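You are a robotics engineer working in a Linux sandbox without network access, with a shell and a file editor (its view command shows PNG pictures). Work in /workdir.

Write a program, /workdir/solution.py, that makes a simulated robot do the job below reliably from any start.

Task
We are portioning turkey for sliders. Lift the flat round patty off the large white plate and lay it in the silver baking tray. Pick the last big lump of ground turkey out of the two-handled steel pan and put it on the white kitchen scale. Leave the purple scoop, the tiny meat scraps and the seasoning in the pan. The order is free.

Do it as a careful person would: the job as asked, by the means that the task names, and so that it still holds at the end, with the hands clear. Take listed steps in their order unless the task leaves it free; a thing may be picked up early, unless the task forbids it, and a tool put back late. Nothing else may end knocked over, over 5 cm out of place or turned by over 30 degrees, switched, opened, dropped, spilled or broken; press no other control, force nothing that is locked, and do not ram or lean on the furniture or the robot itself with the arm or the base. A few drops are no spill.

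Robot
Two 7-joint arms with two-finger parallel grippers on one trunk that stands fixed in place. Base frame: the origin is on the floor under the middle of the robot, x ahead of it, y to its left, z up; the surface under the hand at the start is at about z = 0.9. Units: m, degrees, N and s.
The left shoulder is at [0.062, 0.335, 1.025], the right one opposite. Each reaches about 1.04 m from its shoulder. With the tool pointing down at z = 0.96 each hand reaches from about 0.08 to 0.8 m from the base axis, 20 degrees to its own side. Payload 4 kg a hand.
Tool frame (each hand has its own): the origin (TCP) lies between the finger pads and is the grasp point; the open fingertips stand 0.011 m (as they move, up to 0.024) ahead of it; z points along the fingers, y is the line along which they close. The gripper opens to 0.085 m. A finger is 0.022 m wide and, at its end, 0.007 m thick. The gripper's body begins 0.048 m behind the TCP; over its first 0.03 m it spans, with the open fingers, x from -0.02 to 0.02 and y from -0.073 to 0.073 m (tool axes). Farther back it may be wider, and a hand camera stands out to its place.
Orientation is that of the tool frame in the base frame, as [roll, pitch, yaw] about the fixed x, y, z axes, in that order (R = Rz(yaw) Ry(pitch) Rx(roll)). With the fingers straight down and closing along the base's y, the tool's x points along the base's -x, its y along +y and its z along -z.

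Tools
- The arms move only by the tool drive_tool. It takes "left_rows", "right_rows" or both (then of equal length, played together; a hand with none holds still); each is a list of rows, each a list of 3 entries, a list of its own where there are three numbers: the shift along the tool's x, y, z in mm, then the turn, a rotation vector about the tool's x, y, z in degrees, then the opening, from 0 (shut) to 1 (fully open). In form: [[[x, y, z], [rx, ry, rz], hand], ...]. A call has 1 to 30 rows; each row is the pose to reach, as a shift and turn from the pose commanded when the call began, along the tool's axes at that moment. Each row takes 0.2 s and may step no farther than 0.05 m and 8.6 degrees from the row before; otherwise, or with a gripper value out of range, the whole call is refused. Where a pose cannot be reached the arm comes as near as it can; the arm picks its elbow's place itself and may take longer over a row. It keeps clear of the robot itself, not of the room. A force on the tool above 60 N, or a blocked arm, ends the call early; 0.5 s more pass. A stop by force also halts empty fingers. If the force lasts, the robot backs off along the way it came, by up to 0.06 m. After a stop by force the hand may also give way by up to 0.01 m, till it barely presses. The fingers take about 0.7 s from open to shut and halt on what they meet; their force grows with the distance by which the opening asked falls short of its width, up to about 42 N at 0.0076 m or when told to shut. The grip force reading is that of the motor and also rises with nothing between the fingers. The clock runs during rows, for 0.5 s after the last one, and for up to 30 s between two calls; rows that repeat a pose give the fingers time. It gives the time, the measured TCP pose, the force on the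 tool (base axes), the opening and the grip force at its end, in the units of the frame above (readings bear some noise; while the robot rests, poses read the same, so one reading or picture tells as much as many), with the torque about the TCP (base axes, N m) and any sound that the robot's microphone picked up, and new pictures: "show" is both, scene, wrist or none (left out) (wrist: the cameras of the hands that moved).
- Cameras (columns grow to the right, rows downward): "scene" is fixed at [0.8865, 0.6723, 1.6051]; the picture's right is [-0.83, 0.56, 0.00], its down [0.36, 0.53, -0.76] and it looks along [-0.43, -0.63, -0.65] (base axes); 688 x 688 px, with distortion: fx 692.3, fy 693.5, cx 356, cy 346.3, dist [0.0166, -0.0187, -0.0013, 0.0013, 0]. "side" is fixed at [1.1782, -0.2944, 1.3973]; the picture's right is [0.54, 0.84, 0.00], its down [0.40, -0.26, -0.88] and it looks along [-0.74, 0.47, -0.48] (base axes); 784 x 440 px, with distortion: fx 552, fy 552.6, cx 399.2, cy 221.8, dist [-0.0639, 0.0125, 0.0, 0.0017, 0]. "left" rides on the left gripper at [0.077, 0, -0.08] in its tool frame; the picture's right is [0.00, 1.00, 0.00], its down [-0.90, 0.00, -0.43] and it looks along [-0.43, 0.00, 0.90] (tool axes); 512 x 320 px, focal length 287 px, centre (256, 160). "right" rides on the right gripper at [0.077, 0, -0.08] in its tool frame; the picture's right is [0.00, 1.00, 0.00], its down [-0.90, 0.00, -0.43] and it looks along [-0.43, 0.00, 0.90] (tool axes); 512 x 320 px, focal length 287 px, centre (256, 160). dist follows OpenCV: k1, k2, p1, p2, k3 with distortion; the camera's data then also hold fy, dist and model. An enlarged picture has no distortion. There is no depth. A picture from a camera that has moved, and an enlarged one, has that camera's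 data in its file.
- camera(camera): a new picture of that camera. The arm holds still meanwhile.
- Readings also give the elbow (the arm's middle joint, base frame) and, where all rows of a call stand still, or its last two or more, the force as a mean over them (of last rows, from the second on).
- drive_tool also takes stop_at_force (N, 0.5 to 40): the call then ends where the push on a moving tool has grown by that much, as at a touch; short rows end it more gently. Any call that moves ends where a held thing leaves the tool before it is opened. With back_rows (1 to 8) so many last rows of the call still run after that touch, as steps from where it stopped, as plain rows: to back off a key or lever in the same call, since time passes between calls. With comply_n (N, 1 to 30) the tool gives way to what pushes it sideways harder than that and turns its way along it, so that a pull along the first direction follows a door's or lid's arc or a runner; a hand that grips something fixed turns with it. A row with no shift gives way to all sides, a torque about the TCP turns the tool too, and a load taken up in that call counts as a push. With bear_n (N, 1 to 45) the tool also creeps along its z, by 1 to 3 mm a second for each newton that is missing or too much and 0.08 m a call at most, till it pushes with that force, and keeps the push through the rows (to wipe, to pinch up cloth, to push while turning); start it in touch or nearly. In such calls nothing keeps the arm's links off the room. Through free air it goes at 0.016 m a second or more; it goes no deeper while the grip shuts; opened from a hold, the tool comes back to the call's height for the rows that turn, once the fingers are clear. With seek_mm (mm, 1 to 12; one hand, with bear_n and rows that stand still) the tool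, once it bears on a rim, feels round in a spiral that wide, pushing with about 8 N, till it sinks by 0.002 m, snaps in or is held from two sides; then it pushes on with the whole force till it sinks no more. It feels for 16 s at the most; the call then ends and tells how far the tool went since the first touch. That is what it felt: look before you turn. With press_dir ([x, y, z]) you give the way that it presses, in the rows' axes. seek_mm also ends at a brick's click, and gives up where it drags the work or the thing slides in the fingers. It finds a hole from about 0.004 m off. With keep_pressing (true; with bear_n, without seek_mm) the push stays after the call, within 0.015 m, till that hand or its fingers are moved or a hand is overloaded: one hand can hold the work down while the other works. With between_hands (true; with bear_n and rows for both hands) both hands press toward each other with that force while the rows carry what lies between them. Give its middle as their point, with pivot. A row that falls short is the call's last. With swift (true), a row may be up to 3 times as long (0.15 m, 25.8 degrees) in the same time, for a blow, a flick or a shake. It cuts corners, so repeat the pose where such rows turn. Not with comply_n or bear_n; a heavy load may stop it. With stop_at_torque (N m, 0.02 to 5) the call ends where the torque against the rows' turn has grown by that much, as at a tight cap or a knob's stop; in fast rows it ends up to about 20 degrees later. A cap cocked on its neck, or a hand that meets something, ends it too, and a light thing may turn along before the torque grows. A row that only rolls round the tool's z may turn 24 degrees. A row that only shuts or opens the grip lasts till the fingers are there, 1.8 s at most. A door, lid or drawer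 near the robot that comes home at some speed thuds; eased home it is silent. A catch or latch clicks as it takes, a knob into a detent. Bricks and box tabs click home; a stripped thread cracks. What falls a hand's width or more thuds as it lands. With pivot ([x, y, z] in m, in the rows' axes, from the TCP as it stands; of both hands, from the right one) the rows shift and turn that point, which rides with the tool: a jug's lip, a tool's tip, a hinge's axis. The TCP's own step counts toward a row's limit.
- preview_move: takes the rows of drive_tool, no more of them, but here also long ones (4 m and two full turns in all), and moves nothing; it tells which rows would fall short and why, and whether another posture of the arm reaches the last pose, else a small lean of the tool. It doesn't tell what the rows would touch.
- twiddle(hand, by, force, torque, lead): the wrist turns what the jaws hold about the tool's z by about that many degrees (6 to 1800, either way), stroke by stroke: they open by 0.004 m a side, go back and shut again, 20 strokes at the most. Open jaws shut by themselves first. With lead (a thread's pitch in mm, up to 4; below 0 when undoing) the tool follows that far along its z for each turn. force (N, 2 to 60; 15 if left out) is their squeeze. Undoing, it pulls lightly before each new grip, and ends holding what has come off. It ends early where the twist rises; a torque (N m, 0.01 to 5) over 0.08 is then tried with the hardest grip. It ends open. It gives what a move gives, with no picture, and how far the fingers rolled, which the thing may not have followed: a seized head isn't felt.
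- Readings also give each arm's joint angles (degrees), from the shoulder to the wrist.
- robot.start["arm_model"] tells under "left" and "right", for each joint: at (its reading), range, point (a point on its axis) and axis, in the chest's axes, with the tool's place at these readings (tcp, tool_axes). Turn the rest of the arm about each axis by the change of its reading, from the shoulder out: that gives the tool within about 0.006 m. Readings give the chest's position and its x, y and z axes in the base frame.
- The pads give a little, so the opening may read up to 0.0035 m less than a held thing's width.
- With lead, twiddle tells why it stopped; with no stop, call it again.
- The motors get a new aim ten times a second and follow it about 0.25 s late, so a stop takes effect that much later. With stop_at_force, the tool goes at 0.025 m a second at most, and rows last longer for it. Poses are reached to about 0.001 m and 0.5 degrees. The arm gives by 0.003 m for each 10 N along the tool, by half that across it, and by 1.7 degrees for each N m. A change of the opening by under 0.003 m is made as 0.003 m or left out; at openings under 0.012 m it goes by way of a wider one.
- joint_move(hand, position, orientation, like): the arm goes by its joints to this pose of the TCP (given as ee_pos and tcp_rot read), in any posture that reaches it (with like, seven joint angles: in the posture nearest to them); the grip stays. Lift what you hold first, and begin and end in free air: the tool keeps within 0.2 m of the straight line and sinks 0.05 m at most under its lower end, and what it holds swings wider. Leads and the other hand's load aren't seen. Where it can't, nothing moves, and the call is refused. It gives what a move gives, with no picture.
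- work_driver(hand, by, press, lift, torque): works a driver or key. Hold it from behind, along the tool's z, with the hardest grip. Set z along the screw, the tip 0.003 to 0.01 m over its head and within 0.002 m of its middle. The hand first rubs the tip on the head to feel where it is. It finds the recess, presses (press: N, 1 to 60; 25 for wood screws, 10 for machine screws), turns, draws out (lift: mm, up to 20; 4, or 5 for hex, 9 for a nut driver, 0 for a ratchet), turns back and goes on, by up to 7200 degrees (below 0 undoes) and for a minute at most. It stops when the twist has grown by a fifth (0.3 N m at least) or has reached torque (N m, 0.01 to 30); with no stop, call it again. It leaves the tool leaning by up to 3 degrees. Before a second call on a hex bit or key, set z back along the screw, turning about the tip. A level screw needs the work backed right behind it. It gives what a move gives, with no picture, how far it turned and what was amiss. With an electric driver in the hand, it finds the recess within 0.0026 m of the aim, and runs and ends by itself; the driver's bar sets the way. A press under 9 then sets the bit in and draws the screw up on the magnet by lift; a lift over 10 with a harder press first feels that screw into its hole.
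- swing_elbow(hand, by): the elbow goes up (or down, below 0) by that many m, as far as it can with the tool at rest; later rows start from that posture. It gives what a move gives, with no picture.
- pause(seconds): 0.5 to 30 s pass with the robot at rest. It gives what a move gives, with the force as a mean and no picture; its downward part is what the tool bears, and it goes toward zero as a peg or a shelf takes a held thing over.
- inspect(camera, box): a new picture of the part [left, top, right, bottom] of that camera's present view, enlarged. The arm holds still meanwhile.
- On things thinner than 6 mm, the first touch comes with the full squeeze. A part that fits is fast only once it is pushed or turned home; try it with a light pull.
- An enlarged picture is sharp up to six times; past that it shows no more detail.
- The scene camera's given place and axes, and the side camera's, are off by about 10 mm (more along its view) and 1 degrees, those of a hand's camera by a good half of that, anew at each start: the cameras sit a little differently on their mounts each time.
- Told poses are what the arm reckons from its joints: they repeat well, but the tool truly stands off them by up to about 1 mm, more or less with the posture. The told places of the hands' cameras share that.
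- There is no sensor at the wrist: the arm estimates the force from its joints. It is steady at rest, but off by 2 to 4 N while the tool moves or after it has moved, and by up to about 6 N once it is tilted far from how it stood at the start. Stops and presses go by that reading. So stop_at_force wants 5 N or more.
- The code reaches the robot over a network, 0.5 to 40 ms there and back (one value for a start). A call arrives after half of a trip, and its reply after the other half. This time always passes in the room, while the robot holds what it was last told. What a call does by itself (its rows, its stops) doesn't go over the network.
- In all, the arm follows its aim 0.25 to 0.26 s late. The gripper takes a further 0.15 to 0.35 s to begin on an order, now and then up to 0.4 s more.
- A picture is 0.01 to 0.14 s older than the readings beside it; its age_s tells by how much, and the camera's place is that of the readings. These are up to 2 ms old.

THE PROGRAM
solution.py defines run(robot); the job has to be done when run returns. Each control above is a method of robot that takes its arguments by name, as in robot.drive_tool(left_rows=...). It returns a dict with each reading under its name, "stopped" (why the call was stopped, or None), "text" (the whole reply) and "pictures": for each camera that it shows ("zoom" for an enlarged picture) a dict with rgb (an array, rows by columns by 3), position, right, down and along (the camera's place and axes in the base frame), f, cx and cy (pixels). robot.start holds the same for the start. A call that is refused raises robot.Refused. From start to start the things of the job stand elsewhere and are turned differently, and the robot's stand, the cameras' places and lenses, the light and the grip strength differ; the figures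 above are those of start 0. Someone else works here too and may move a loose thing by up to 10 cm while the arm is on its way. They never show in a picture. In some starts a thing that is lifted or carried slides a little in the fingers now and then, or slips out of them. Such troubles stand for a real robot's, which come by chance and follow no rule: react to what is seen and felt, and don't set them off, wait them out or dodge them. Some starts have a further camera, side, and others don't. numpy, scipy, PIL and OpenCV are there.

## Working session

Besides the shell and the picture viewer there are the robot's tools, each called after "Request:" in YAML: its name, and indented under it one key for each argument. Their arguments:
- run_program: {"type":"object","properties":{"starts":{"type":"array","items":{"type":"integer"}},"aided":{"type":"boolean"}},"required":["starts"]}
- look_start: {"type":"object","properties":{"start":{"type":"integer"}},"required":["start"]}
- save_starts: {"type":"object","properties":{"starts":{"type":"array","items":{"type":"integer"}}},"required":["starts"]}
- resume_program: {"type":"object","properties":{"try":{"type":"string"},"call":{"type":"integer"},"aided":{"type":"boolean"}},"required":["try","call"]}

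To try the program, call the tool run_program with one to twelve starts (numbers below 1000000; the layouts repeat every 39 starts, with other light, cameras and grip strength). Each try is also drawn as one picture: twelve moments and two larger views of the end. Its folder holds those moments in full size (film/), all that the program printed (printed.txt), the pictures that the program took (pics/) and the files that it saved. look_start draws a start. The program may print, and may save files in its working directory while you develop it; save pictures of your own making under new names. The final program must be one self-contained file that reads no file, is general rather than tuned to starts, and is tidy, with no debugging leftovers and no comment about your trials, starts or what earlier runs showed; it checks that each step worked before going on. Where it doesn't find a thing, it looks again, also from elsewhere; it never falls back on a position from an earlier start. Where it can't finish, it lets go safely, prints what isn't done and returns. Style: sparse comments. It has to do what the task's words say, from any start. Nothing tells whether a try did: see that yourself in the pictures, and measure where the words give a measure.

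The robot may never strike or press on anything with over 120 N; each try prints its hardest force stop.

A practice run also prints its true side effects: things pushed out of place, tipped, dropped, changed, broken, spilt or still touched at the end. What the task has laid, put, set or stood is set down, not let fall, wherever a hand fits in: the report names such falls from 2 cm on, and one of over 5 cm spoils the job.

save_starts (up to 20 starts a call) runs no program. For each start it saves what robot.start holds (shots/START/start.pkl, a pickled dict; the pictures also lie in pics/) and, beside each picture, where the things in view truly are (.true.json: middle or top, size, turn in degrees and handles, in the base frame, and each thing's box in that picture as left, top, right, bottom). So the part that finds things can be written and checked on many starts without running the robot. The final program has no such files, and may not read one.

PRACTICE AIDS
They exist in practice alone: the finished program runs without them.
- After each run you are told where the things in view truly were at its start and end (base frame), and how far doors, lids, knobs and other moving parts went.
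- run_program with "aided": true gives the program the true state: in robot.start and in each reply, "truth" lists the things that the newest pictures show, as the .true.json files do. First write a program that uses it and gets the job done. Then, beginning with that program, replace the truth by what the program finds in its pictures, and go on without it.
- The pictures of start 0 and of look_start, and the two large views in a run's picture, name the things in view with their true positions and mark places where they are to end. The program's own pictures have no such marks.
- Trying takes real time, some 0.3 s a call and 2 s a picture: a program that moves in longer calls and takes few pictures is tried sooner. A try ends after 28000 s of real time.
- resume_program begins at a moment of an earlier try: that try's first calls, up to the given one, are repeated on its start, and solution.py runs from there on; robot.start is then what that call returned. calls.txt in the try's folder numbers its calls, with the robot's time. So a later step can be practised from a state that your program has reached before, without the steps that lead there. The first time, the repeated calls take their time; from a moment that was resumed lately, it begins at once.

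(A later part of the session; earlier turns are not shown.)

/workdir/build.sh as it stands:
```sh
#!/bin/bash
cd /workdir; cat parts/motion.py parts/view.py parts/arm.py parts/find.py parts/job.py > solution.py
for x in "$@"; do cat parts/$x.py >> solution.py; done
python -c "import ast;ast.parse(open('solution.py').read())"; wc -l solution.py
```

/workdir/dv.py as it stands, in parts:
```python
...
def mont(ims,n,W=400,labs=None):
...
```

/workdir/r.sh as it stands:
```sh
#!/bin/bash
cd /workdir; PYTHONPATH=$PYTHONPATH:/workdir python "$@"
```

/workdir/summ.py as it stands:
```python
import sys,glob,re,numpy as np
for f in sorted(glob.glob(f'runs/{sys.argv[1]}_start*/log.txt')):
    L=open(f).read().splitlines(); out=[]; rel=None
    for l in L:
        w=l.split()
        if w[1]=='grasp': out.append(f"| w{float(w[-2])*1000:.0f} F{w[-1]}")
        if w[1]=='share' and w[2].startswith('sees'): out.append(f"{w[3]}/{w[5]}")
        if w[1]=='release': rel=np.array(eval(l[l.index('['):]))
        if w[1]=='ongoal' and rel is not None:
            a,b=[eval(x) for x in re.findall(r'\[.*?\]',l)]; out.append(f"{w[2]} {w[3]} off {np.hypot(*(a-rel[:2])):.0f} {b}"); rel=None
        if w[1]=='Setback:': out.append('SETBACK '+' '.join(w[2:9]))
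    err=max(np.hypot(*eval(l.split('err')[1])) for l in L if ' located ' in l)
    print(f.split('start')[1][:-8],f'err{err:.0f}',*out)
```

Request:
run_program:
  starts: [1014,2030,3046,4062,5078,6094,7110,8126,9142,10158,11174,12190]

```text
start 1014: the program ran to its end; ended at 165 s after 133 calls; force stops 0; side effects: none; picture: runs/034_start1014/film.png
truly, at the start (base frame, m): turkey patty middle [0.745, -0.102, 0.915]; baking tray middle [0.441, 0.227, 0.909], turned -89.0 degrees; ground turkey lump middle [0.833, 0.197, 0.936]; kitchen scale pan top [0.43, -0.112, 0.918], turned 0.0 degrees; kitchen scale middle [0.43, -0.13, 0.909], turned 0.0 degrees; kitchen scale tare button middle [0.485, -0.216, 0.919], slid to -0.0 (shut 0.0, open 0.002); purple portion scoop middle [0.704, 0.127, 0.984], turned 45.0 degrees; ground turkey scrap middle [0.715, 0.256, 0.935]; parsley leaf middle [0.732, 0.231, 0.92], turned -90.0 degrees; ground turkey scrap middle [0.744, 0.263, 0.923]; white patty plate middle [0.69, -0.134, 0.912], turned -90.0 degrees; parsley leaf middle [0.772, 0.124, 0.92], turned -90.0 degrees; steel mixing pan middle [0.801, 0.2, 0.969], turned -90.0 degrees; onion bit middle [0.77, 0.27, 0.921], turned -90.0 degrees; parsley leaf middle [0.782, 0.287, 0.92], turned -90.0 degrees
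truly, at the end (base frame, m): turkey patty middle [0.438, 0.159, 0.913]; baking tray middle [0.441, 0.227, 0.909], turned -89.0 degrees; ground turkey lump middle [0.437, -0.109, 0.934]; kitchen scale pan top [0.43, -0.112, 0.918], turned 0.0 degrees
truly, parts that move: kitchen scale tare button slides from 0 (shut) to 2 (open) mm: -0 at the start, -0 to -0 on the way, -0 at the end
Done: lump to the scale.
Done: patty to the tray.

start 2030: the program ran to its end; ended at 177 s after 133 calls; force stops 0; side effects: none; picture: runs/034_start2030/film.png
truly, at the start (base frame, m): turkey patty middle [0.695, -0.102, 0.915]; baking tray middle [0.4, 0.311, 0.909], turned -94.0 degrees; ground turkey lump middle [0.783, 0.197, 0.936]; kitchen scale pan top [0.38, -0.112, 0.918], turned 0.0 degrees; kitchen scale middle [0.38, -0.13, 0.909], turned 0.0 degrees; kitchen scale tare button middle [0.435, -0.216, 0.919], slid to -0.0 (shut 0.0, open 0.002); purple portion scoop middle [0.654, 0.127, 0.984], turned 45.0 degrees; white patty plate middle [0.64, -0.134, 0.912], turned -90.0 degrees; ground turkey scrap middle [0.665, 0.256, 0.935]
truly, at the end (base frame, m): turkey patty middle [0.392, 0.247, 0.913]; baking tray middle [0.4, 0.311, 0.909], turned -94.0 degrees; ground turkey lump middle [0.386, -0.112, 0.935]; kitchen scale pan top [0.38, -0.112, 0.918], turned 0.0 degrees
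truly, parts that move: kitchen scale tare button slides from 0 (shut) to 2 (open) mm: -0 at the start, -0 to -0 on the way, -0 at the end
Done: lump to the scale.
Done: patty to the tray.

start 3046: the program ran to its end; ended at 207 s after 165 calls; force stops 0; side effects: none; picture: runs/034_start3046/film.png
truly, at the start (base frame, m): turkey patty middle [0.695, -0.152, 0.915]; baking tray middle [0.348, 0.174, 0.909], turned 93.0 degrees; ground turkey lump middle [0.783, 0.147, 0.936]; kitchen scale pan top [0.38, -0.162, 0.918], turned 0.0 degrees; kitchen scale middle [0.38, -0.18, 0.909], turned 0.0 degrees; kitchen scale tare button middle [0.435, -0.266, 0.919], slid to -0.0 (shut 0.0, open 0.002); white patty plate middle [0.64, -0.184, 0.912], turned -90.0 degrees; purple portion scoop middle [0.654, 0.077, 0.984], turned 45.0 degrees; ground turkey scrap middle [0.665, 0.206, 0.935]; parsley leaf middle [0.682, 0.181, 0.92], turned -90.0 degrees; ground turkey scrap middle [0.694, 0.213, 0.923]; steel mixing pan middle [0.751, 0.15, 0.969], turned -90.0 degrees; parsley leaf middle [0.732, 0.237, 0.92], turned -90.0 degrees; parsley leaf middle [0.722, 0.074, 0.92], turned -90.0 degrees; bamboo chopping board middle [0.756, 0.171, 0.908], turned -90.0 degrees
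truly, at the end (base frame, m): turkey patty middle [0.353, 0.103, 0.913]; baking tray middle [0.348, 0.174, 0.909], turned 93.0 degrees; ground turkey lump middle [0.386, -0.158, 0.936]; kitchen scale pan top [0.38, -0.162, 0.918], turned 0.0 degrees
truly, parts that move: kitchen scale tare button slides from 0 (shut) to 2 (open) mm: -0 at the start, -0 to -0 on the way, -0 at the end
Setback: the left hand stopped short (stopped in row 3 (left hand): the held thing left the tool; the commanded pose is now the measured one).
Done: lump to the scale.
Done: patty to the tray.

start 4062: the program ran to its end; ended at 165 s after 133 calls; force stops 0; side effects: none; picture: runs/034_start4062/film.png
truly, at the start (base frame, m): turkey patty middle [0.695, -0.152, 0.915]; baking tray middle [0.388, 0.24, 0.909], turned -95.0 degrees; ground turkey lump middle [0.783, 0.147, 0.936]; kitchen scale pan top [0.38, -0.162, 0.918], turned 0.0 degrees; kitchen scale middle [0.38, -0.18, 0.909], turned 0.0 degrees; kitchen scale tare button middle [0.435, -0.266, 0.919], slid to -0.0 (shut 0.0, open 0.002); purple portion scoop middle [0.654, 0.077, 0.984], turned 45.0 degrees; white patty plate middle [0.64, -0.184, 0.912], turned -90.0 degrees; ground turkey scrap middle [0.665, 0.206, 0.935]; ground turkey scrap middle [0.694, 0.213, 0.923]
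truly, at the end (base frame, m): turkey patty middle [0.383, 0.172, 0.913]; baking tray middle [0.388, 0.24, 0.909], turned -95.0 degrees; ground turkey lump middle [0.378, -0.16, 0.935]; kitchen scale pan top [0.38, -0.162, 0.918], turned 0.0 degrees
truly, parts that move: kitchen scale tare button slides from 0 (shut) to 2 (open) mm: -0 at the start, -0 to -0 on the way, -0 at the end
Done: lump to the scale.
Done: patty to the tray.

start 5078: the program ran to its end; ended at 172 s after 133 calls; force stops 0; side effects: none; picture: runs/034_start5078/film.png
truly, at the start (base frame, m): turkey patty middle [0.695, -0.102, 0.915]; baking tray middle [0.38, 0.247, 0.909], turned -103.0 degrees; ground turkey lump middle [0.783, 0.197, 0.936]; kitchen scale pan top [0.38, -0.112, 0.918], turned 0.0 degrees; kitchen scale middle [0.38, -0.13, 0.909], turned 0.0 degrees; kitchen scale tare button middle [0.435, -0.216, 0.919], slid to -0.0 (shut 0.0, open 0.002); purple portion scoop middle [0.654, 0.127, 0.984], turned 45.0 degrees; ground turkey scrap middle [0.665, 0.256, 0.935]; ground turkey scrap middle [0.694, 0.263, 0.923]; white patty plate middle [0.64, -0.134, 0.912], turned -90.0 degrees; steel mixing pan middle [0.751, 0.2, 0.969], turned -90.0 degrees; parsley leaf middle [0.732, 0.287, 0.92], turned -90.0 degrees; parsley leaf middle [0.722, 0.124, 0.92], turned -90.0 degrees; bamboo chopping board middle [0.756, 0.221, 0.908], turned -90.0 degrees
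truly, at the end (base frame, m): turkey patty middle [0.359, 0.181, 0.913]; baking tray middle [0.38, 0.247, 0.909], turned -103.0 degrees; ground turkey lump middle [0.384, -0.113, 0.935]; kitchen scale pan top [0.38, -0.112, 0.918], turned 0.0 degrees
truly, parts that move: kitchen scale tare button slides from 0 (shut) to 2 (open) mm: -0 at the start, -0 to -0 on the way, -0 at the end
Done: lump to the scale.
Done: patty to the tray.

start 6094: the program ran to its end; ended at 176 s after 135 calls; force stops 0; side effects: none; picture: runs/034_start6094/film.png
truly, at the start (base frame, m): turkey patty middle [0.745, -0.152, 0.915]; baking tray middle [0.425, 0.174, 0.909], turned -96.0 degrees; ground turkey lump middle [0.833, 0.147, 0.936]; kitchen scale pan top [0.43, -0.162, 0.918], turned 0.0 degrees; kitchen scale middle [0.43, -0.18, 0.909], turned 0.0 degrees; purple portion scoop middle [0.704, 0.077, 0.984], turned 45.0 degrees; kitchen scale tare button middle [0.485, -0.266, 0.919], slid to -0.0 (shut 0.0, open 0.002); ground turkey scrap middle [0.715, 0.206, 0.935]; ground turkey scrap middle [0.744, 0.213, 0.923]; steel mixing pan middle [0.801, 0.15, 0.969], turned -90.0 degrees; parsley leaf middle [0.782, 0.237, 0.92], turned -90.0 degrees; bamboo chopping board middle [0.806, 0.171, 0.908], turned -90.0 degrees; white patty plate middle [0.69, -0.184, 0.912], turned -90.0 degrees
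truly, at the end (base frame, m): turkey patty middle [0.422, 0.111, 0.913]; baking tray middle [0.425, 0.174, 0.909], turned -96.0 degrees; ground turkey lump middle [0.442, -0.16, 0.935]; kitchen scale pan top [0.43, -0.162, 0.918], turned 0.0 degrees
truly, parts that move: kitchen scale tare button slides from 0 (shut) to 2 (open) mm: -0 at the start, -0 to -0 on the way, -0 at the end
Done: lump to the scale.
Done: patty to the tray.

start 7110: the program ran to its end; ended at 244 s after 196 calls; force stops 0; side effects: none; picture: runs/034_start7110/film.png
truly, at the start (base frame, m): turkey patty middle [0.695, -0.202, 0.915]; baking tray middle [0.395, 0.165, 0.909], turned 90.0 degrees; ground turkey lump middle [0.783, 0.097, 0.936]; kitchen scale pan top [0.38, -0.212, 0.918], turned 0.0 degrees; kitchen scale middle [0.38, -0.23, 0.909], turned 0.0 degrees; kitchen scale tare button middle [0.435, -0.316, 0.919], slid to -0.0 (shut 0.0, open 0.002); purple portion scoop middle [0.654, 0.027, 0.984], turned 45.0 degrees; ground turkey scrap middle [0.665, 0.156, 0.935]; parsley leaf middle [0.682, 0.131, 0.92], turned -90.0 degrees; white patty plate middle [0.64, -0.234, 0.912], turned -90.0 degrees; ground turkey scrap middle [0.694, 0.163, 0.923]; steel mixing pan middle [0.751, 0.1, 0.969], turned -90.0 degrees; parsley leaf middle [0.732, 0.187, 0.92], turned -90.0 degrees; parsley leaf middle [0.722, 0.024, 0.92], turned -90.0 degrees; bamboo chopping board middle [0.756, 0.121, 0.908], turned -90.0 degrees; parsley leaf middle [0.809, 0.106, 0.92], turned -90.0 degrees
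truly, at the end (base frame, m): turkey patty middle [0.39, 0.095, 0.913]; baking tray middle [0.395, 0.165, 0.909], turned 90.0 degrees; ground turkey lump middle [0.39, -0.214, 0.935]; kitchen scale pan top [0.38, -0.212, 0.918], turned 0.0 degrees; kitchen scale tare button middle [0.435, -0.316, 0.919], slid to -0.0 (shut 0.0, open 0.002)
truly, parts that move: kitchen scale tare button slides from 0 (shut) to 2 (open) mm: -0 at the start, -0 to -0 on the way, -0 at the end
Setback: the patty slipped from the fingers.
Done: lump to the scale.
Done: patty to the tray.

start 8126: the program ran to its end; ended at 172 s after 135 calls; force stops 0; side effects: none; picture: runs/034_start8126/film.png
truly, at the start (base frame, m): turkey patty middle [0.695, -0.152, 0.915]; baking tray middle [0.363, 0.229, 0.909], turned -83.0 degrees; ground turkey lump middle [0.783, 0.147, 0.936]; kitchen scale pan top [0.38, -0.162, 0.918], turned 0.0 degrees; kitchen scale middle [0.38, -0.18, 0.909], turned 0.0 degrees; kitchen scale tare button middle [0.435, -0.266, 0.919], slid to -0.0 (shut 0.0, open 0.002); purple portion scoop middle [0.654, 0.077, 0.984], turned 45.0 degrees; white patty plate middle [0.64, -0.184, 0.912], turned -90.0 degrees; steel mixing pan middle [0.751, 0.15, 0.969], turned -90.0 degrees
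truly, at the end (base frame, m): turkey patty middle [0.368, 0.166, 0.913]; baking tray middle [0.363, 0.229, 0.909], turned -83.0 degrees; ground turkey lump middle [0.387, -0.164, 0.936]; kitchen scale pan top [0.38, -0.162, 0.918], turned 0.0 degrees
truly, parts that move: kitchen scale tare button slides from 0 (shut) to 2 (open) mm: -0 at the start, -0 to -0 on the way, -0 at the end; dial turns from 0 (shut) to 355 (open) degrees: 0 at the start, 0 to 0 on the way, 0 at the end
Done: lump to the scale.
Done: patty to the tray.

start 9142: the program ran to its end; ended at 169 s after 134 calls; force stops 0; side effects: none; picture: runs/034_start9142/film.png
truly, at the start (base frame, m): turkey patty middle [0.695, -0.152, 0.915]; baking tray middle [0.397, 0.195, 0.909], turned 95.0 degrees; ground turkey lump middle [0.783, 0.148, 0.936]; kitchen scale pan top [0.38, -0.162, 0.918], turned 0.0 degrees; kitchen scale middle [0.38, -0.18, 0.909], turned 0.0 degrees; kitchen scale tare button middle [0.435, -0.266, 0.919], slid to -0.0 (shut 0.0, open 0.002); purple portion scoop middle [0.654, 0.077, 0.984], turned 45.0 degrees; white patty plate middle [0.64, -0.183, 0.912], turned -90.0 degrees; ground turkey scrap middle [0.665, 0.206, 0.935]
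truly, at the end (base frame, m): turkey patty middle [0.393, 0.129, 0.913]; baking tray middle [0.397, 0.195, 0.909], turned 95.0 degrees; ground turkey lump middle [0.382, -0.164, 0.935]; kitchen scale pan top [0.38, -0.162, 0.918], turned 0.0 degrees
truly, parts that move: kitchen scale tare button slides from 0 (shut) to 2 (open) mm: -0 at the start, -0 to -0 on the way, -0 at the end
Done: lump to the scale.
Done: patty to the tray.

start 10158: the program ran to its end; ended at 170 s after 133 calls; force stops 0; side effects: none; picture: runs/034_start10158/film.png
truly, at the start (base frame, m): turkey patty middle [0.695, -0.102, 0.915]; baking tray middle [0.392, 0.242, 0.909], turned 92.0 degrees; ground turkey lump middle [0.783, 0.197, 0.936]; kitchen scale pan top [0.38, -0.112, 0.918], turned 0.0 degrees; kitchen scale middle [0.38, -0.13, 0.909], turned 0.0 degrees; kitchen scale tare button middle [0.435, -0.216, 0.919], slid to -0.0 (shut 0.0, open 0.002); purple portion scoop middle [0.654, 0.127, 0.984], turned 45.0 degrees; ground turkey scrap middle [0.665, 0.256, 0.935]; ground turkey scrap middle [0.694, 0.263, 0.923]; steel mixing pan middle [0.751, 0.2, 0.969], turned -90.0 degrees; parsley leaf middle [0.722, 0.124, 0.92], turned -90.0 degrees; parsley leaf middle [0.732, 0.287, 0.92], turned -90.0 degrees; white patty plate middle [0.64, -0.134, 0.912], turned -90.0 degrees; bamboo chopping board middle [0.756, 0.221, 0.908], turned -90.0 degrees
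truly, at the end (base frame, m): turkey patty middle [0.384, 0.171, 0.913]; baking tray middle [0.392, 0.242, 0.909], turned 92.0 degrees; ground turkey lump middle [0.379, -0.11, 0.935]; kitchen scale pan top [0.38, -0.112, 0.918], turned 0.0 degrees
truly, parts that move: kitchen scale tare button slides from 0 (shut) to 2 (open) mm: -0 at the start, -0 to -0 on the way, -0 at the end
Done: lump to the scale.
Done: patty to the tray.

start 11174: the program ran to its end; ended at 177 s after 134 calls; force stops 0; side effects: none; picture: runs/034_start11174/film.png
truly, at the start (base frame, m): turkey patty middle [0.645, -0.152, 0.915]; baking tray middle [0.301, 0.16, 0.909], turned -94.0 degrees; ground turkey lump middle [0.733, 0.147, 0.936]; kitchen scale pan top [0.33, -0.162, 0.918], turned 0.0 degrees; kitchen scale tare button middle [0.385, -0.266, 0.919], slid to -0.0 (shut 0.0, open 0.002); kitchen scale middle [0.33, -0.18, 0.909], turned 0.0 degrees; white patty plate middle [0.59, -0.184, 0.912], turned -90.0 degrees; purple portion scoop middle [0.604, 0.077, 0.984], turned 45.0 degrees; ground turkey scrap middle [0.615, 0.206, 0.935]; parsley leaf middle [0.632, 0.181, 0.92], turned -90.0 degrees; ground turkey scrap middle [0.644, 0.213, 0.923]; onion bit middle [0.654, 0.1, 0.921], turned -90.0 degrees; steel mixing pan middle [0.701, 0.15, 0.969], turned -90.0 degrees; parsley leaf middle [0.652, 0.078, 0.92], turned -90.0 degrees; parsley leaf middle [0.661, 0.081, 0.92], turned -90.0 degrees; parsley leaf middle [0.682, 0.237, 0.92], turned -90.0 degrees
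truly, at the end (base frame, m): turkey patty middle [0.302, 0.092, 0.913]; baking tray middle [0.301, 0.16, 0.909], turned -94.0 degrees; ground turkey lump middle [0.329, -0.157, 0.935]; kitchen scale pan top [0.33, -0.162, 0.918], turned 0.0 degrees; slider bun middle [0.63, 0.675, 0.922]; kitchen scale tare button middle [0.385, -0.266, 0.919], slid to -0.0 (shut 0.0, open 0.002)
truly, parts that move: kitchen scale tare button slides from 0 (shut) to 2 (open) mm: -0 at the start, -0 to -0 on the way, -0 at the end
Done: lump to the scale.
Done: patty to the tray.

start 12190: the program ran to its end; ended at 223 s after 176 calls; force stops 0; side effects: none; picture: runs/034_start12190/film.png
truly, at the start (base frame, m): turkey patty middle [0.695, -0.102, 0.915]; baking tray middle [0.386, 0.251, 0.909], turned 90.0 degrees; ground turkey lump middle [0.783, 0.197, 0.936]; kitchen scale pan top [0.38, -0.112, 0.918], turned 0.0 degrees; kitchen scale tare button middle [0.435, -0.216, 0.919], slid to -0.0 (shut 0.0, open 0.002); kitchen scale middle [0.38, -0.13, 0.909], turned 0.0 degrees; white patty plate middle [0.64, -0.134, 0.912], turned -90.0 degrees; purple portion scoop middle [0.654, 0.127, 0.984], turned 45.0 degrees; ground turkey scrap middle [0.665, 0.256, 0.935]; ground turkey scrap middle [0.694, 0.263, 0.923]; steel mixing pan middle [0.751, 0.2, 0.969], turned -90.0 degrees; parsley leaf middle [0.722, 0.124, 0.92], turned -90.0 degrees; parsley leaf middle [0.732, 0.287, 0.92], turned -90.0 degrees; bamboo chopping board middle [0.756, 0.221, 0.908], turned -90.0 degrees
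truly, at the end (base frame, m): turkey patty middle [0.384, 0.184, 0.913]; baking tray middle [0.386, 0.251, 0.909], turned 90.0 degrees; ground turkey lump middle [0.404, -0.137, 0.928]; kitchen scale pan top [0.38, -0.112, 0.918], turned 0.0 degrees
truly, parts that move: kitchen scale tare button slides from 0 (shut) to 2 (open) mm: -0 at the start, -0 to -0 on the way, -0 at the end
Done: lump to the scale.
Done: patty to the tray.
```

```bash
cd /workdir && for s in 3046 7110 12190; do echo $s $(ls runs/034_start$s/pics | grep -E "(left|right).png" | wc -l); done; ./r.sh -c "
import glob,cv2,os
from dv import mont
def pics(s,a,b):
    F=sorted(f for f in glob.glob(f'runs/034_start{s}/pics/*.png') if f.endswith(('left.png','right.png')) and not os.path.basename(f).startswith('000'))[a:b]
    return [cv2.imread(f)[:,:,::-1] for f in F],[f'{s} '+os.path.basename(f)[:-4] for f in F]
a,b=pics(12190,12,30); c,d=pics(3046,11,23); e,f=pics(7110,22,34)
mont(a+c+e,6,316,b+d+f)"
```

```text
3046 38
7110 46
12190 39
```

View /tmp/m.png

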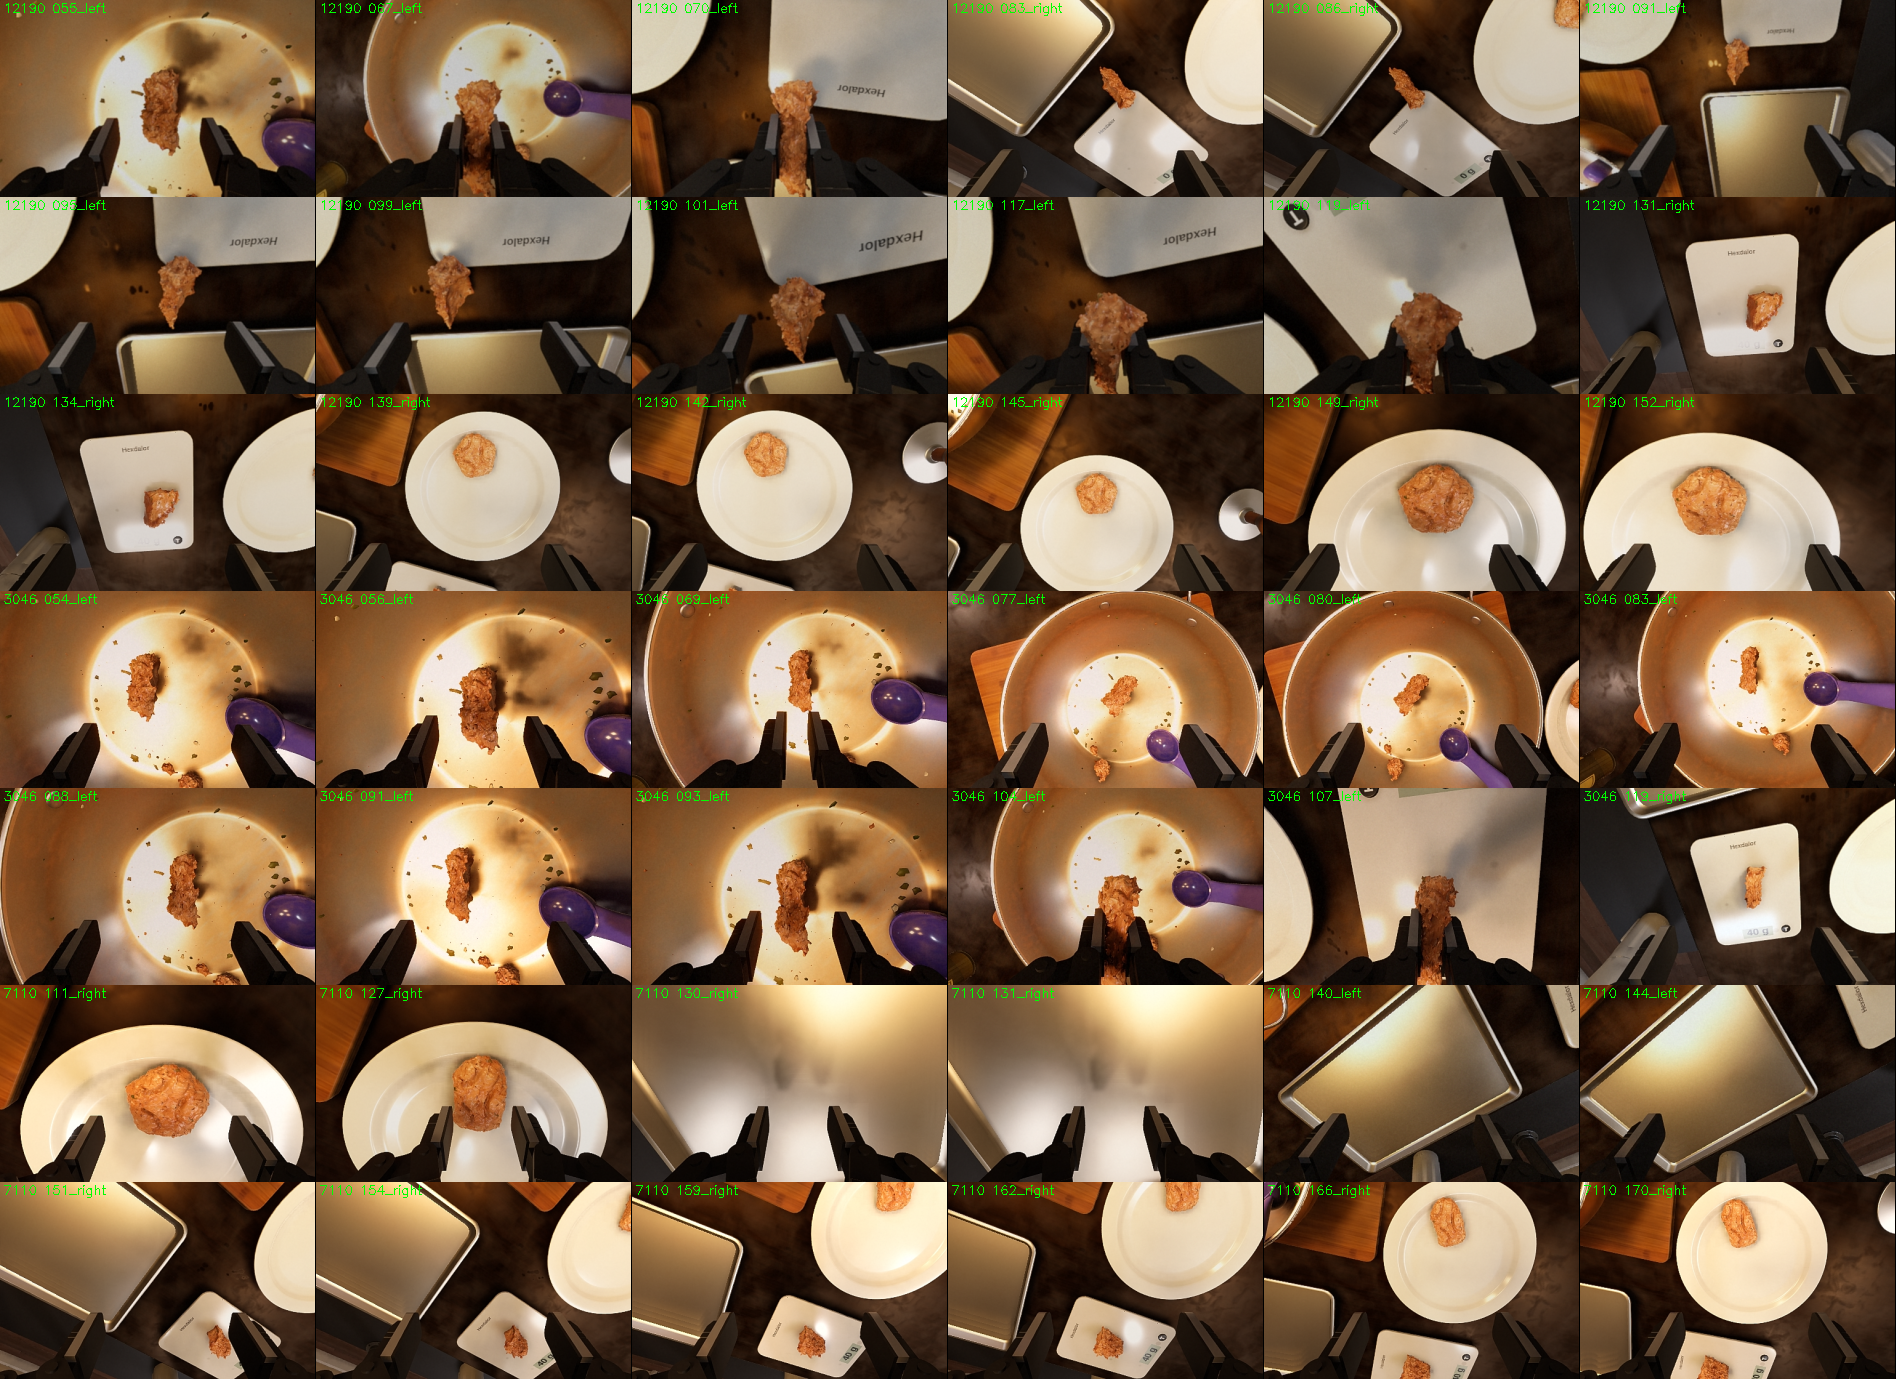

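```bash
cd /workdir && ./build.sh debug
```

```text
871 solution.py
```

Request:
run_program:
  starts: [12190,7110]
  aided: true

```text
start 12190: the program ran to its end; ended at 271 s after 222 calls; force stops 0; side effects: none; picture: runs/035_start12190/film.png
truly, at the start (base frame, m): turkey patty middle [0.695, -0.102, 0.915]; baking tray middle [0.386, 0.251, 0.909], turned 90.0 degrees; ground turkey lump middle [0.783, 0.197, 0.936]; kitchen scale pan top [0.38, -0.112, 0.918], turned 0.0 degrees; kitchen scale tare button middle [0.435, -0.216, 0.919], slid to -0.0 (shut 0.0, open 0.002); kitchen scale middle [0.38, -0.13, 0.909], turned 0.0 degrees; white patty plate middle [0.64, -0.134, 0.912], turned -90.0 degrees; purple portion scoop middle [0.654, 0.127, 0.984], turned 45.0 degrees; ground turkey scrap middle [0.665, 0.256, 0.935]; ground turkey scrap middle [0.694, 0.263, 0.923]; steel mixing pan middle [0.751, 0.2, 0.969], turned -90.0 degrees; parsley leaf middle [0.722, 0.124, 0.92], turned -90.0 degrees; parsley leaf middle [0.732, 0.287, 0.92], turned -90.0 degrees; bamboo chopping board middle [0.756, 0.221, 0.908], turned -90.0 degrees
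truly, at the end (base frame, m): turkey patty middle [0.385, 0.184, 0.913]; baking tray middle [0.386, 0.251, 0.909], turned 90.0 degrees; ground turkey lump middle [0.385, -0.118, 0.93]; kitchen scale pan top [0.38, -0.112, 0.918], turned 0.0 degrees
truly, parts that move: kitchen scale tare button slides from 0 (shut) to 2 (open) mm: -0 at the start, -0 to -0 on the way, -0 at the end
Setback: the lump is not where it was seen.
Done: lump to the scale.
Done: patty to the tray.

start 7110: the program ran to its end; ended at 177 s after 133 calls; force stops 0; side effects: none; picture: runs/035_start7110/film.png
truly, at the start (base frame, m): turkey patty middle [0.695, -0.202, 0.915]; baking tray middle [0.395, 0.165, 0.909], turned 90.0 degrees; ground turkey lump middle [0.783, 0.097, 0.936]; kitchen scale pan top [0.38, -0.212, 0.918], turned 0.0 degrees; kitchen scale middle [0.38, -0.23, 0.909], turned 0.0 degrees; kitchen scale tare button middle [0.435, -0.316, 0.919], slid to -0.0 (shut 0.0, open 0.002); purple portion scoop middle [0.654, 0.027, 0.984], turned 45.0 degrees; ground turkey scrap middle [0.665, 0.156, 0.935]; parsley leaf middle [0.682, 0.131, 0.92], turned -90.0 degrees; white patty plate middle [0.64, -0.234, 0.912], turned -90.0 degrees; ground turkey scrap middle [0.694, 0.163, 0.923]; steel mixing pan middle [0.751, 0.1, 0.969], turned -90.0 degrees; parsley leaf middle [0.732, 0.187, 0.92], turned -90.0 degrees; parsley leaf middle [0.722, 0.024, 0.92], turned -90.0 degrees; bamboo chopping board middle [0.756, 0.121, 0.908], turned -90.0 degrees; parsley leaf middle [0.809, 0.106, 0.92], turned -90.0 degrees
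truly, at the end (base frame, m): turkey patty middle [0.391, 0.097, 0.913]; baking tray middle [0.395, 0.165, 0.909], turned 90.0 degrees; ground turkey lump middle [0.387, -0.215, 0.935]; kitchen scale pan top [0.38, -0.212, 0.918], turned 0.0 degrees; kitchen scale tare button middle [0.435, -0.316, 0.919], slid to -0.0 (shut 0.0, open 0.002)
truly, parts that move: kitchen scale tare button slides from 0 (shut) to 2 (open) mm: -0 at the start, -0 to -0 on the way, -0 at the end
Done: lump to the scale.
Done: patty to the tray.
```

```bash
cd /workdir && cp final_candidate.py solution.py; grep -E "scale" runs/035_start12190/log.txt | head -24; python summ.py 035; ls runs/034_start12190/pics | grep scene.png | tr '\n' ' '
```

```text
   0.0   match scale scene span 0.5 [397, -159] -90.0 0.98 0.96
  11.1   match scale right span 0.22 [373, -129] -90.0 0.87 0.67
  11.1   match scale scene span 0.14 [397, -156] -90.0 0.98 0.95
  11.1 located scale [373, -129] 90.0 None err [24, -27]
  31.4   match scale scene span 0.5 [397, -153] 90.0 0.79 0.29
  34.8   match scale right span 0.22 [382, -132] 90.0 0.98 0.97
  34.8   match scale scene span 0.14 [397, -156] 90.0 0.98 0.95
  34.8 located scale [382, -132] 90.0 None err [15, -24]
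  83.5   match scale left span 0.14 [388, -129] 93.0 0.30 0.00
  83.5   match scale scene span 0.14 [385, -132] 90.0 0.84 0.49
  83.5   match scale scene span 0.01 [385, -132] 90.0 0.84 0.49
 104.1   match scale right span 0.14 [382, -129] 90.0 0.91 0.72
 104.1   match scale scene span 0.14 [382, -132] 90.0 0.86 0.70
 104.1   match scale right span 0.01 [382, -129] 90.0 0.91 0.72
 143.3   match scale right span 0.14 [382, -126] 90.0 0.63 0.07
 143.3   match scale scene span 0.14 [382, -135] 90.0 0.92 0.75
 143.3   match scale scene span 0.01 [382, -135] 90.0 0.92 0.75
 187.6   match scale right span 0.14 [382, -138] 90.0 0.41 0.00
 187.6   match scale scene span 0.14 [382, -135] 90.0 0.90 0.70
 187.6   match scale scene span 0.01 [382, -135] 90.0 0.90 0.70
 202.3   match scale right span 0.14 [382, -132] 90.0 0.98 0.97
 202.3   match scale scene span 0.14 [382, -132] 90.0 0.98 0.95
 202.3   match scale right span 0.01 [382, -132] 90.0 0.98 0.97
 266.6   match scale right span 0.14 [382, -132] 90.0 0.98 0.98
12190 err36 | w15 F2.7 1.0/2.7 1.0/2.2 lump False off 46 [68, 44, 923] SETBACK the lump is not where it was | w20 F2.9 0.4/2.3 0.6/1.6 lump True off 5 [75, 30, 944] | w42 F1.2 1.0/0.1 0.9/0.7 patty True off 4 [72, 49, 923]
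7110 err39 | w18 F2.9 0.83/1.7 1.0/1.3 lump True off 6 [57, 34, 953] | w43 F1.2 1.0/1.4 1.0/0.8 patty True off 3 [74, 51, 922]
000_scene.png 001_scene.png 006_scene.png 017_scene.png 020_scene.png 021_scene.png 024_scene.png 025_scene.png 030_scene.png 031_scene.png 034_scene.png 043_scene.png 071_scene.png 087_scene.png 120_scene.png 135_scene.png 143_scene.png 173_scene.png 187_scene.png 197_scene.png 
```

```bash
cd /workdir && md5sum solution.py final_candidate.py && ls runs | tail -20 && cat runs/035_start12190/log.txt | head -100
```

```text
c458ed2b01efea715c86da85dcbb4262  solution.py
c458ed2b01efea715c86da85dcbb4262  final_candidate.py
033_start10
033_start11
033_start13
033_start19
033_start8
033_start9
034_start1014
034_start10158
034_start11174
034_start12190
034_start2030
034_start3046
034_start4062
034_start5078
034_start6094
034_start7110
034_start8126
034_start9142
035_start12190
035_start7110
   0.0   match scale scene span 0.5 [397, -159] -90.0 0.98 0.96
  11.1   match scale right span 0.22 [373, -129] -90.0 0.87 0.67
  11.1   match scale scene span 0.14 [397, -156] -90.0 0.98 0.95
  11.1 located scale [373, -129] 90.0 None err [24, -27]
  20.6   mount left [-5, -2, -1] 26.1
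  31.4   mount right [-2, 4, 18] 27.0
  31.4   match scale scene span 0.5 [397, -153] 90.0 0.79 0.29
  34.8   match scale right span 0.22 [382, -132] 90.0 0.98 0.97
  34.8   match scale scene span 0.14 [397, -156] 90.0 0.98 0.95
  34.8 located scale [382, -132] 90.0 None err [15, -24]
  34.8   match plate scene span 0.5 [655, -159] 0.0 0.97 0.96
  37.5   match plate right span 0.22 [640, -135] 0.0 0.98 0.98
  37.5   match plate scene span 0.14 [655, -159] 0.0 0.97 0.96
  37.5 located plate [640, -135] 0.0 None err [15, -24]
  37.5   match tray scene span 0.5 [400, 219] -90.0 0.89 0.81
  46.1   match tray left span 0.22 [385, 246] 90.0 0.86 0.65
  46.1   match tray scene span 0.14 [400, 219] 90.0 0.88 0.80
  46.1 located tray [385, 246] 90.0 None err [15, -27]
  46.1   match pan scene span 0.5 [760, 180] 0.0 0.89 0.72
  48.3   match pan left span 0.22 [751, 201] 0.0 0.92 0.89
  48.3   match pan scene span 0.14 [760, 180] 0.0 0.89 0.72
  48.3 located pan [751, 201] 0.0 -141.0121870485098 err [9, -21]
  54.9   match pan left span 0.14 [751, 201] 0.0 0.38 0.29
  54.9   match pan scene span 0.14 [751, 198] 0.0 0.83 0.46
  54.9   match pan scene span 0.01 [751, 198] 0.0 0.83 0.46
  54.9   pieces [([787, 199], [55, 31, 958], 39)]
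  54.9 ongoal lump False [787, 199] [55, 31, 958]
  54.9 plan lump [783, 201, 952] [129.   12.   -2.3] [31, 53, -7]
  57.4   share close_in 1.0 force 0.0
  62.6   pieces [([785, 197], [55, 35, 958], 36)]
  62.6 plan lump [782, 199, 952] [126.   12.   -2.3] [35, 57, -9]
  64.3   share close_in 0.99 force 0.1
  66.3   moved left [782, 199, 952] aim z 952 
  78.0 grasp [781, 199, 952] hang 32 w 0.0151 2.7
  79.3   share sees_meat_held 1.0 force 2.7
  83.5   share sees_meat_held 1.0 force 2.2
  83.5   match scale left span 0.14 [388, -129] 93.0 0.30 0.00
  83.5   match scale scene span 0.14 [385, -132] 90.0 0.84 0.49
  83.5   match scale scene span 0.01 [385, -132] 90.0 0.84 0.49
  86.0   moved left [433, -15, 951] aim z 950 
  86.0 release left [433, -15, 951]
 104.1   match scale right span 0.14 [382, -129] 90.0 0.91 0.72
 104.1   match scale scene span 0.14 [382, -132] 90.0 0.86 0.70
 104.1   match scale right span 0.01 [382, -129] 90.0 0.91 0.72
 104.1   pieces [([478, -5], [68, 44, 923], 24)]
 104.1 ongoal lump False [478, -5] [68, 44, 923]
 104.1 plan lump [479, -7, 935] [-66.   0.   0.] [44, 66, -17]
 107.4   share close_in 1.0 force 0.0
 112.5   pieces [([476, -1], [69, 43, 925], 18)]
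 112.5 plan lump [475, 1, 917] [-262.    0.    0.] [45, 67, -13]
 119.4   share close_in 1.0 force 0.0
 124.9   pieces [([479, -3], [69, 49, 925], 21)]
 124.9 plan lump [479, -5, 934] [-69.   0.   0.] [49, 71, -18]
 131.8   share close_in 0.98 force 0.0
 137.1   pieces [([476, -1], [67, 44, 923], 18)]
 137.1 plan lump [475, 1, 917] [-262.    0.    0.] [45, 67, -13]
 137.1 Setback: the lump is not where it was seen.
 143.3   match scale right span 0.14 [382, -126] 90.0 0.63 0.07
 143.3   match scale scene span 0.14 [382, -135] 90.0 0.92 0.75
 143.3   match scale scene span 0.01 [382, -135] 90.0 0.92 0.75
 143.3   pieces [([477, -6], [73, 48, 925], 24), ([651, 12], [97, 14, 917], 87), ([693, -96], [57, 52, 926], 132)]
 143.3 ongoal lump False [477, -6] [73, 48, 925]
 143.3 plan lump [478, -8, 934] [-66.   0.   0.] [48, 70, -17]
 145.2   share close_in 0.96 force 0.0
 150.7   pieces [([476, -1], [69, 43, 923], 18)]
 150.7 plan lump [476, 1, 917] [-262.    0.    0.] [45, 67, -13]
 157.6   share close_in 1.0 force 0.1
 163.1   pieces [([479, -3], [68, 48, 923], 21)]
 163.1 plan lump [479, -1, 916] [-264.    0.    0.] [50, 72, -18]
 165.0   share close_in 0.98 force 0.1
 168.0   moved right [479, -2, 915] aim z 905 stopped in row 8 (right hand): the force on the tool changed
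 170.9   moved right [480, -1, 920] aim z 886 stopped in row 3 (right hand): the force on the tool changed
 184.5 grasp [479, -1, 925] hang 25 w 0.0204 2.9
 185.4   share sees_meat_held 0.4 force 2.3
 187.6   share sees_meat_held 0.6 force 1.6
 187.6   match scale right span 0.14 [382, -138] 90.0 0.41 0.00
 187.6   match scale scene span 0.14 [382, -135] 90.0 0.90 0.70
 187.6   match scale scene span 0.01 [382, -135] 90.0 0.90 0.70
 189.7   moved right [383, -113, 943] aim z 942 
 189.7 release right [383, -113, 943]
 202.3   match scale right span 0.14 [382, -132] 90.0 0.98 0.97
 202.3   match scale scene span 0.14 [382, -132] 90.0 0.98 0.95
 202.3   match scale right span 0.01 [382, -132] 90.0 0.98 0.97
 202.3   pieces [([388, -114], [75, 30, 944], 3)]
 202.3 ongoal lump True [388, -114] [75, 30, 944]
 208.4   match plate right span 0.14 [640, -135] 0.0 0.98 0.98
 208.4   match plate scene span 0.14 [640, -135] 0.0 0.97 0.96
 208.4   match plate right span 0.01 [640, -135] 0.0 0.98 0.98
 208.4   pieces [([650, 10], [102, 15, 914], 87), ([696, -101], [60, 58, 925], 99)]
 208.4 ongoal patty False [696, -101] [60, 58, 925]
 208.4 plan patty [694, -102, 921] [-151.    0.    0.] [59, 81, 22]
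 210.3   share close_in 1.0 force 0.2
 216.0   pieces [([696, -100], [63, 59, 923], 81)]
 216.0 plan patty [694, -101, 920] [-149.    0.    0.] [60, 82, 20]
 217.9   share close_in 1.0 force 0.1
 221.0   moved right [695, -101, 918] aim z 909 stopped in row 8 (right hand): the force on the tool changed
 223.8   moved right [695, -100, 924] aim z 890 stopped in row 3 (right hand): the force on the tool changed
 231.2 grasp [695, -100, 929] hang 23 w 0.042 1.2
 232.7   share sees_meat_held 1.0 force 0.1
 236.3   share sees_meat_held 0.9 force 0.7
```

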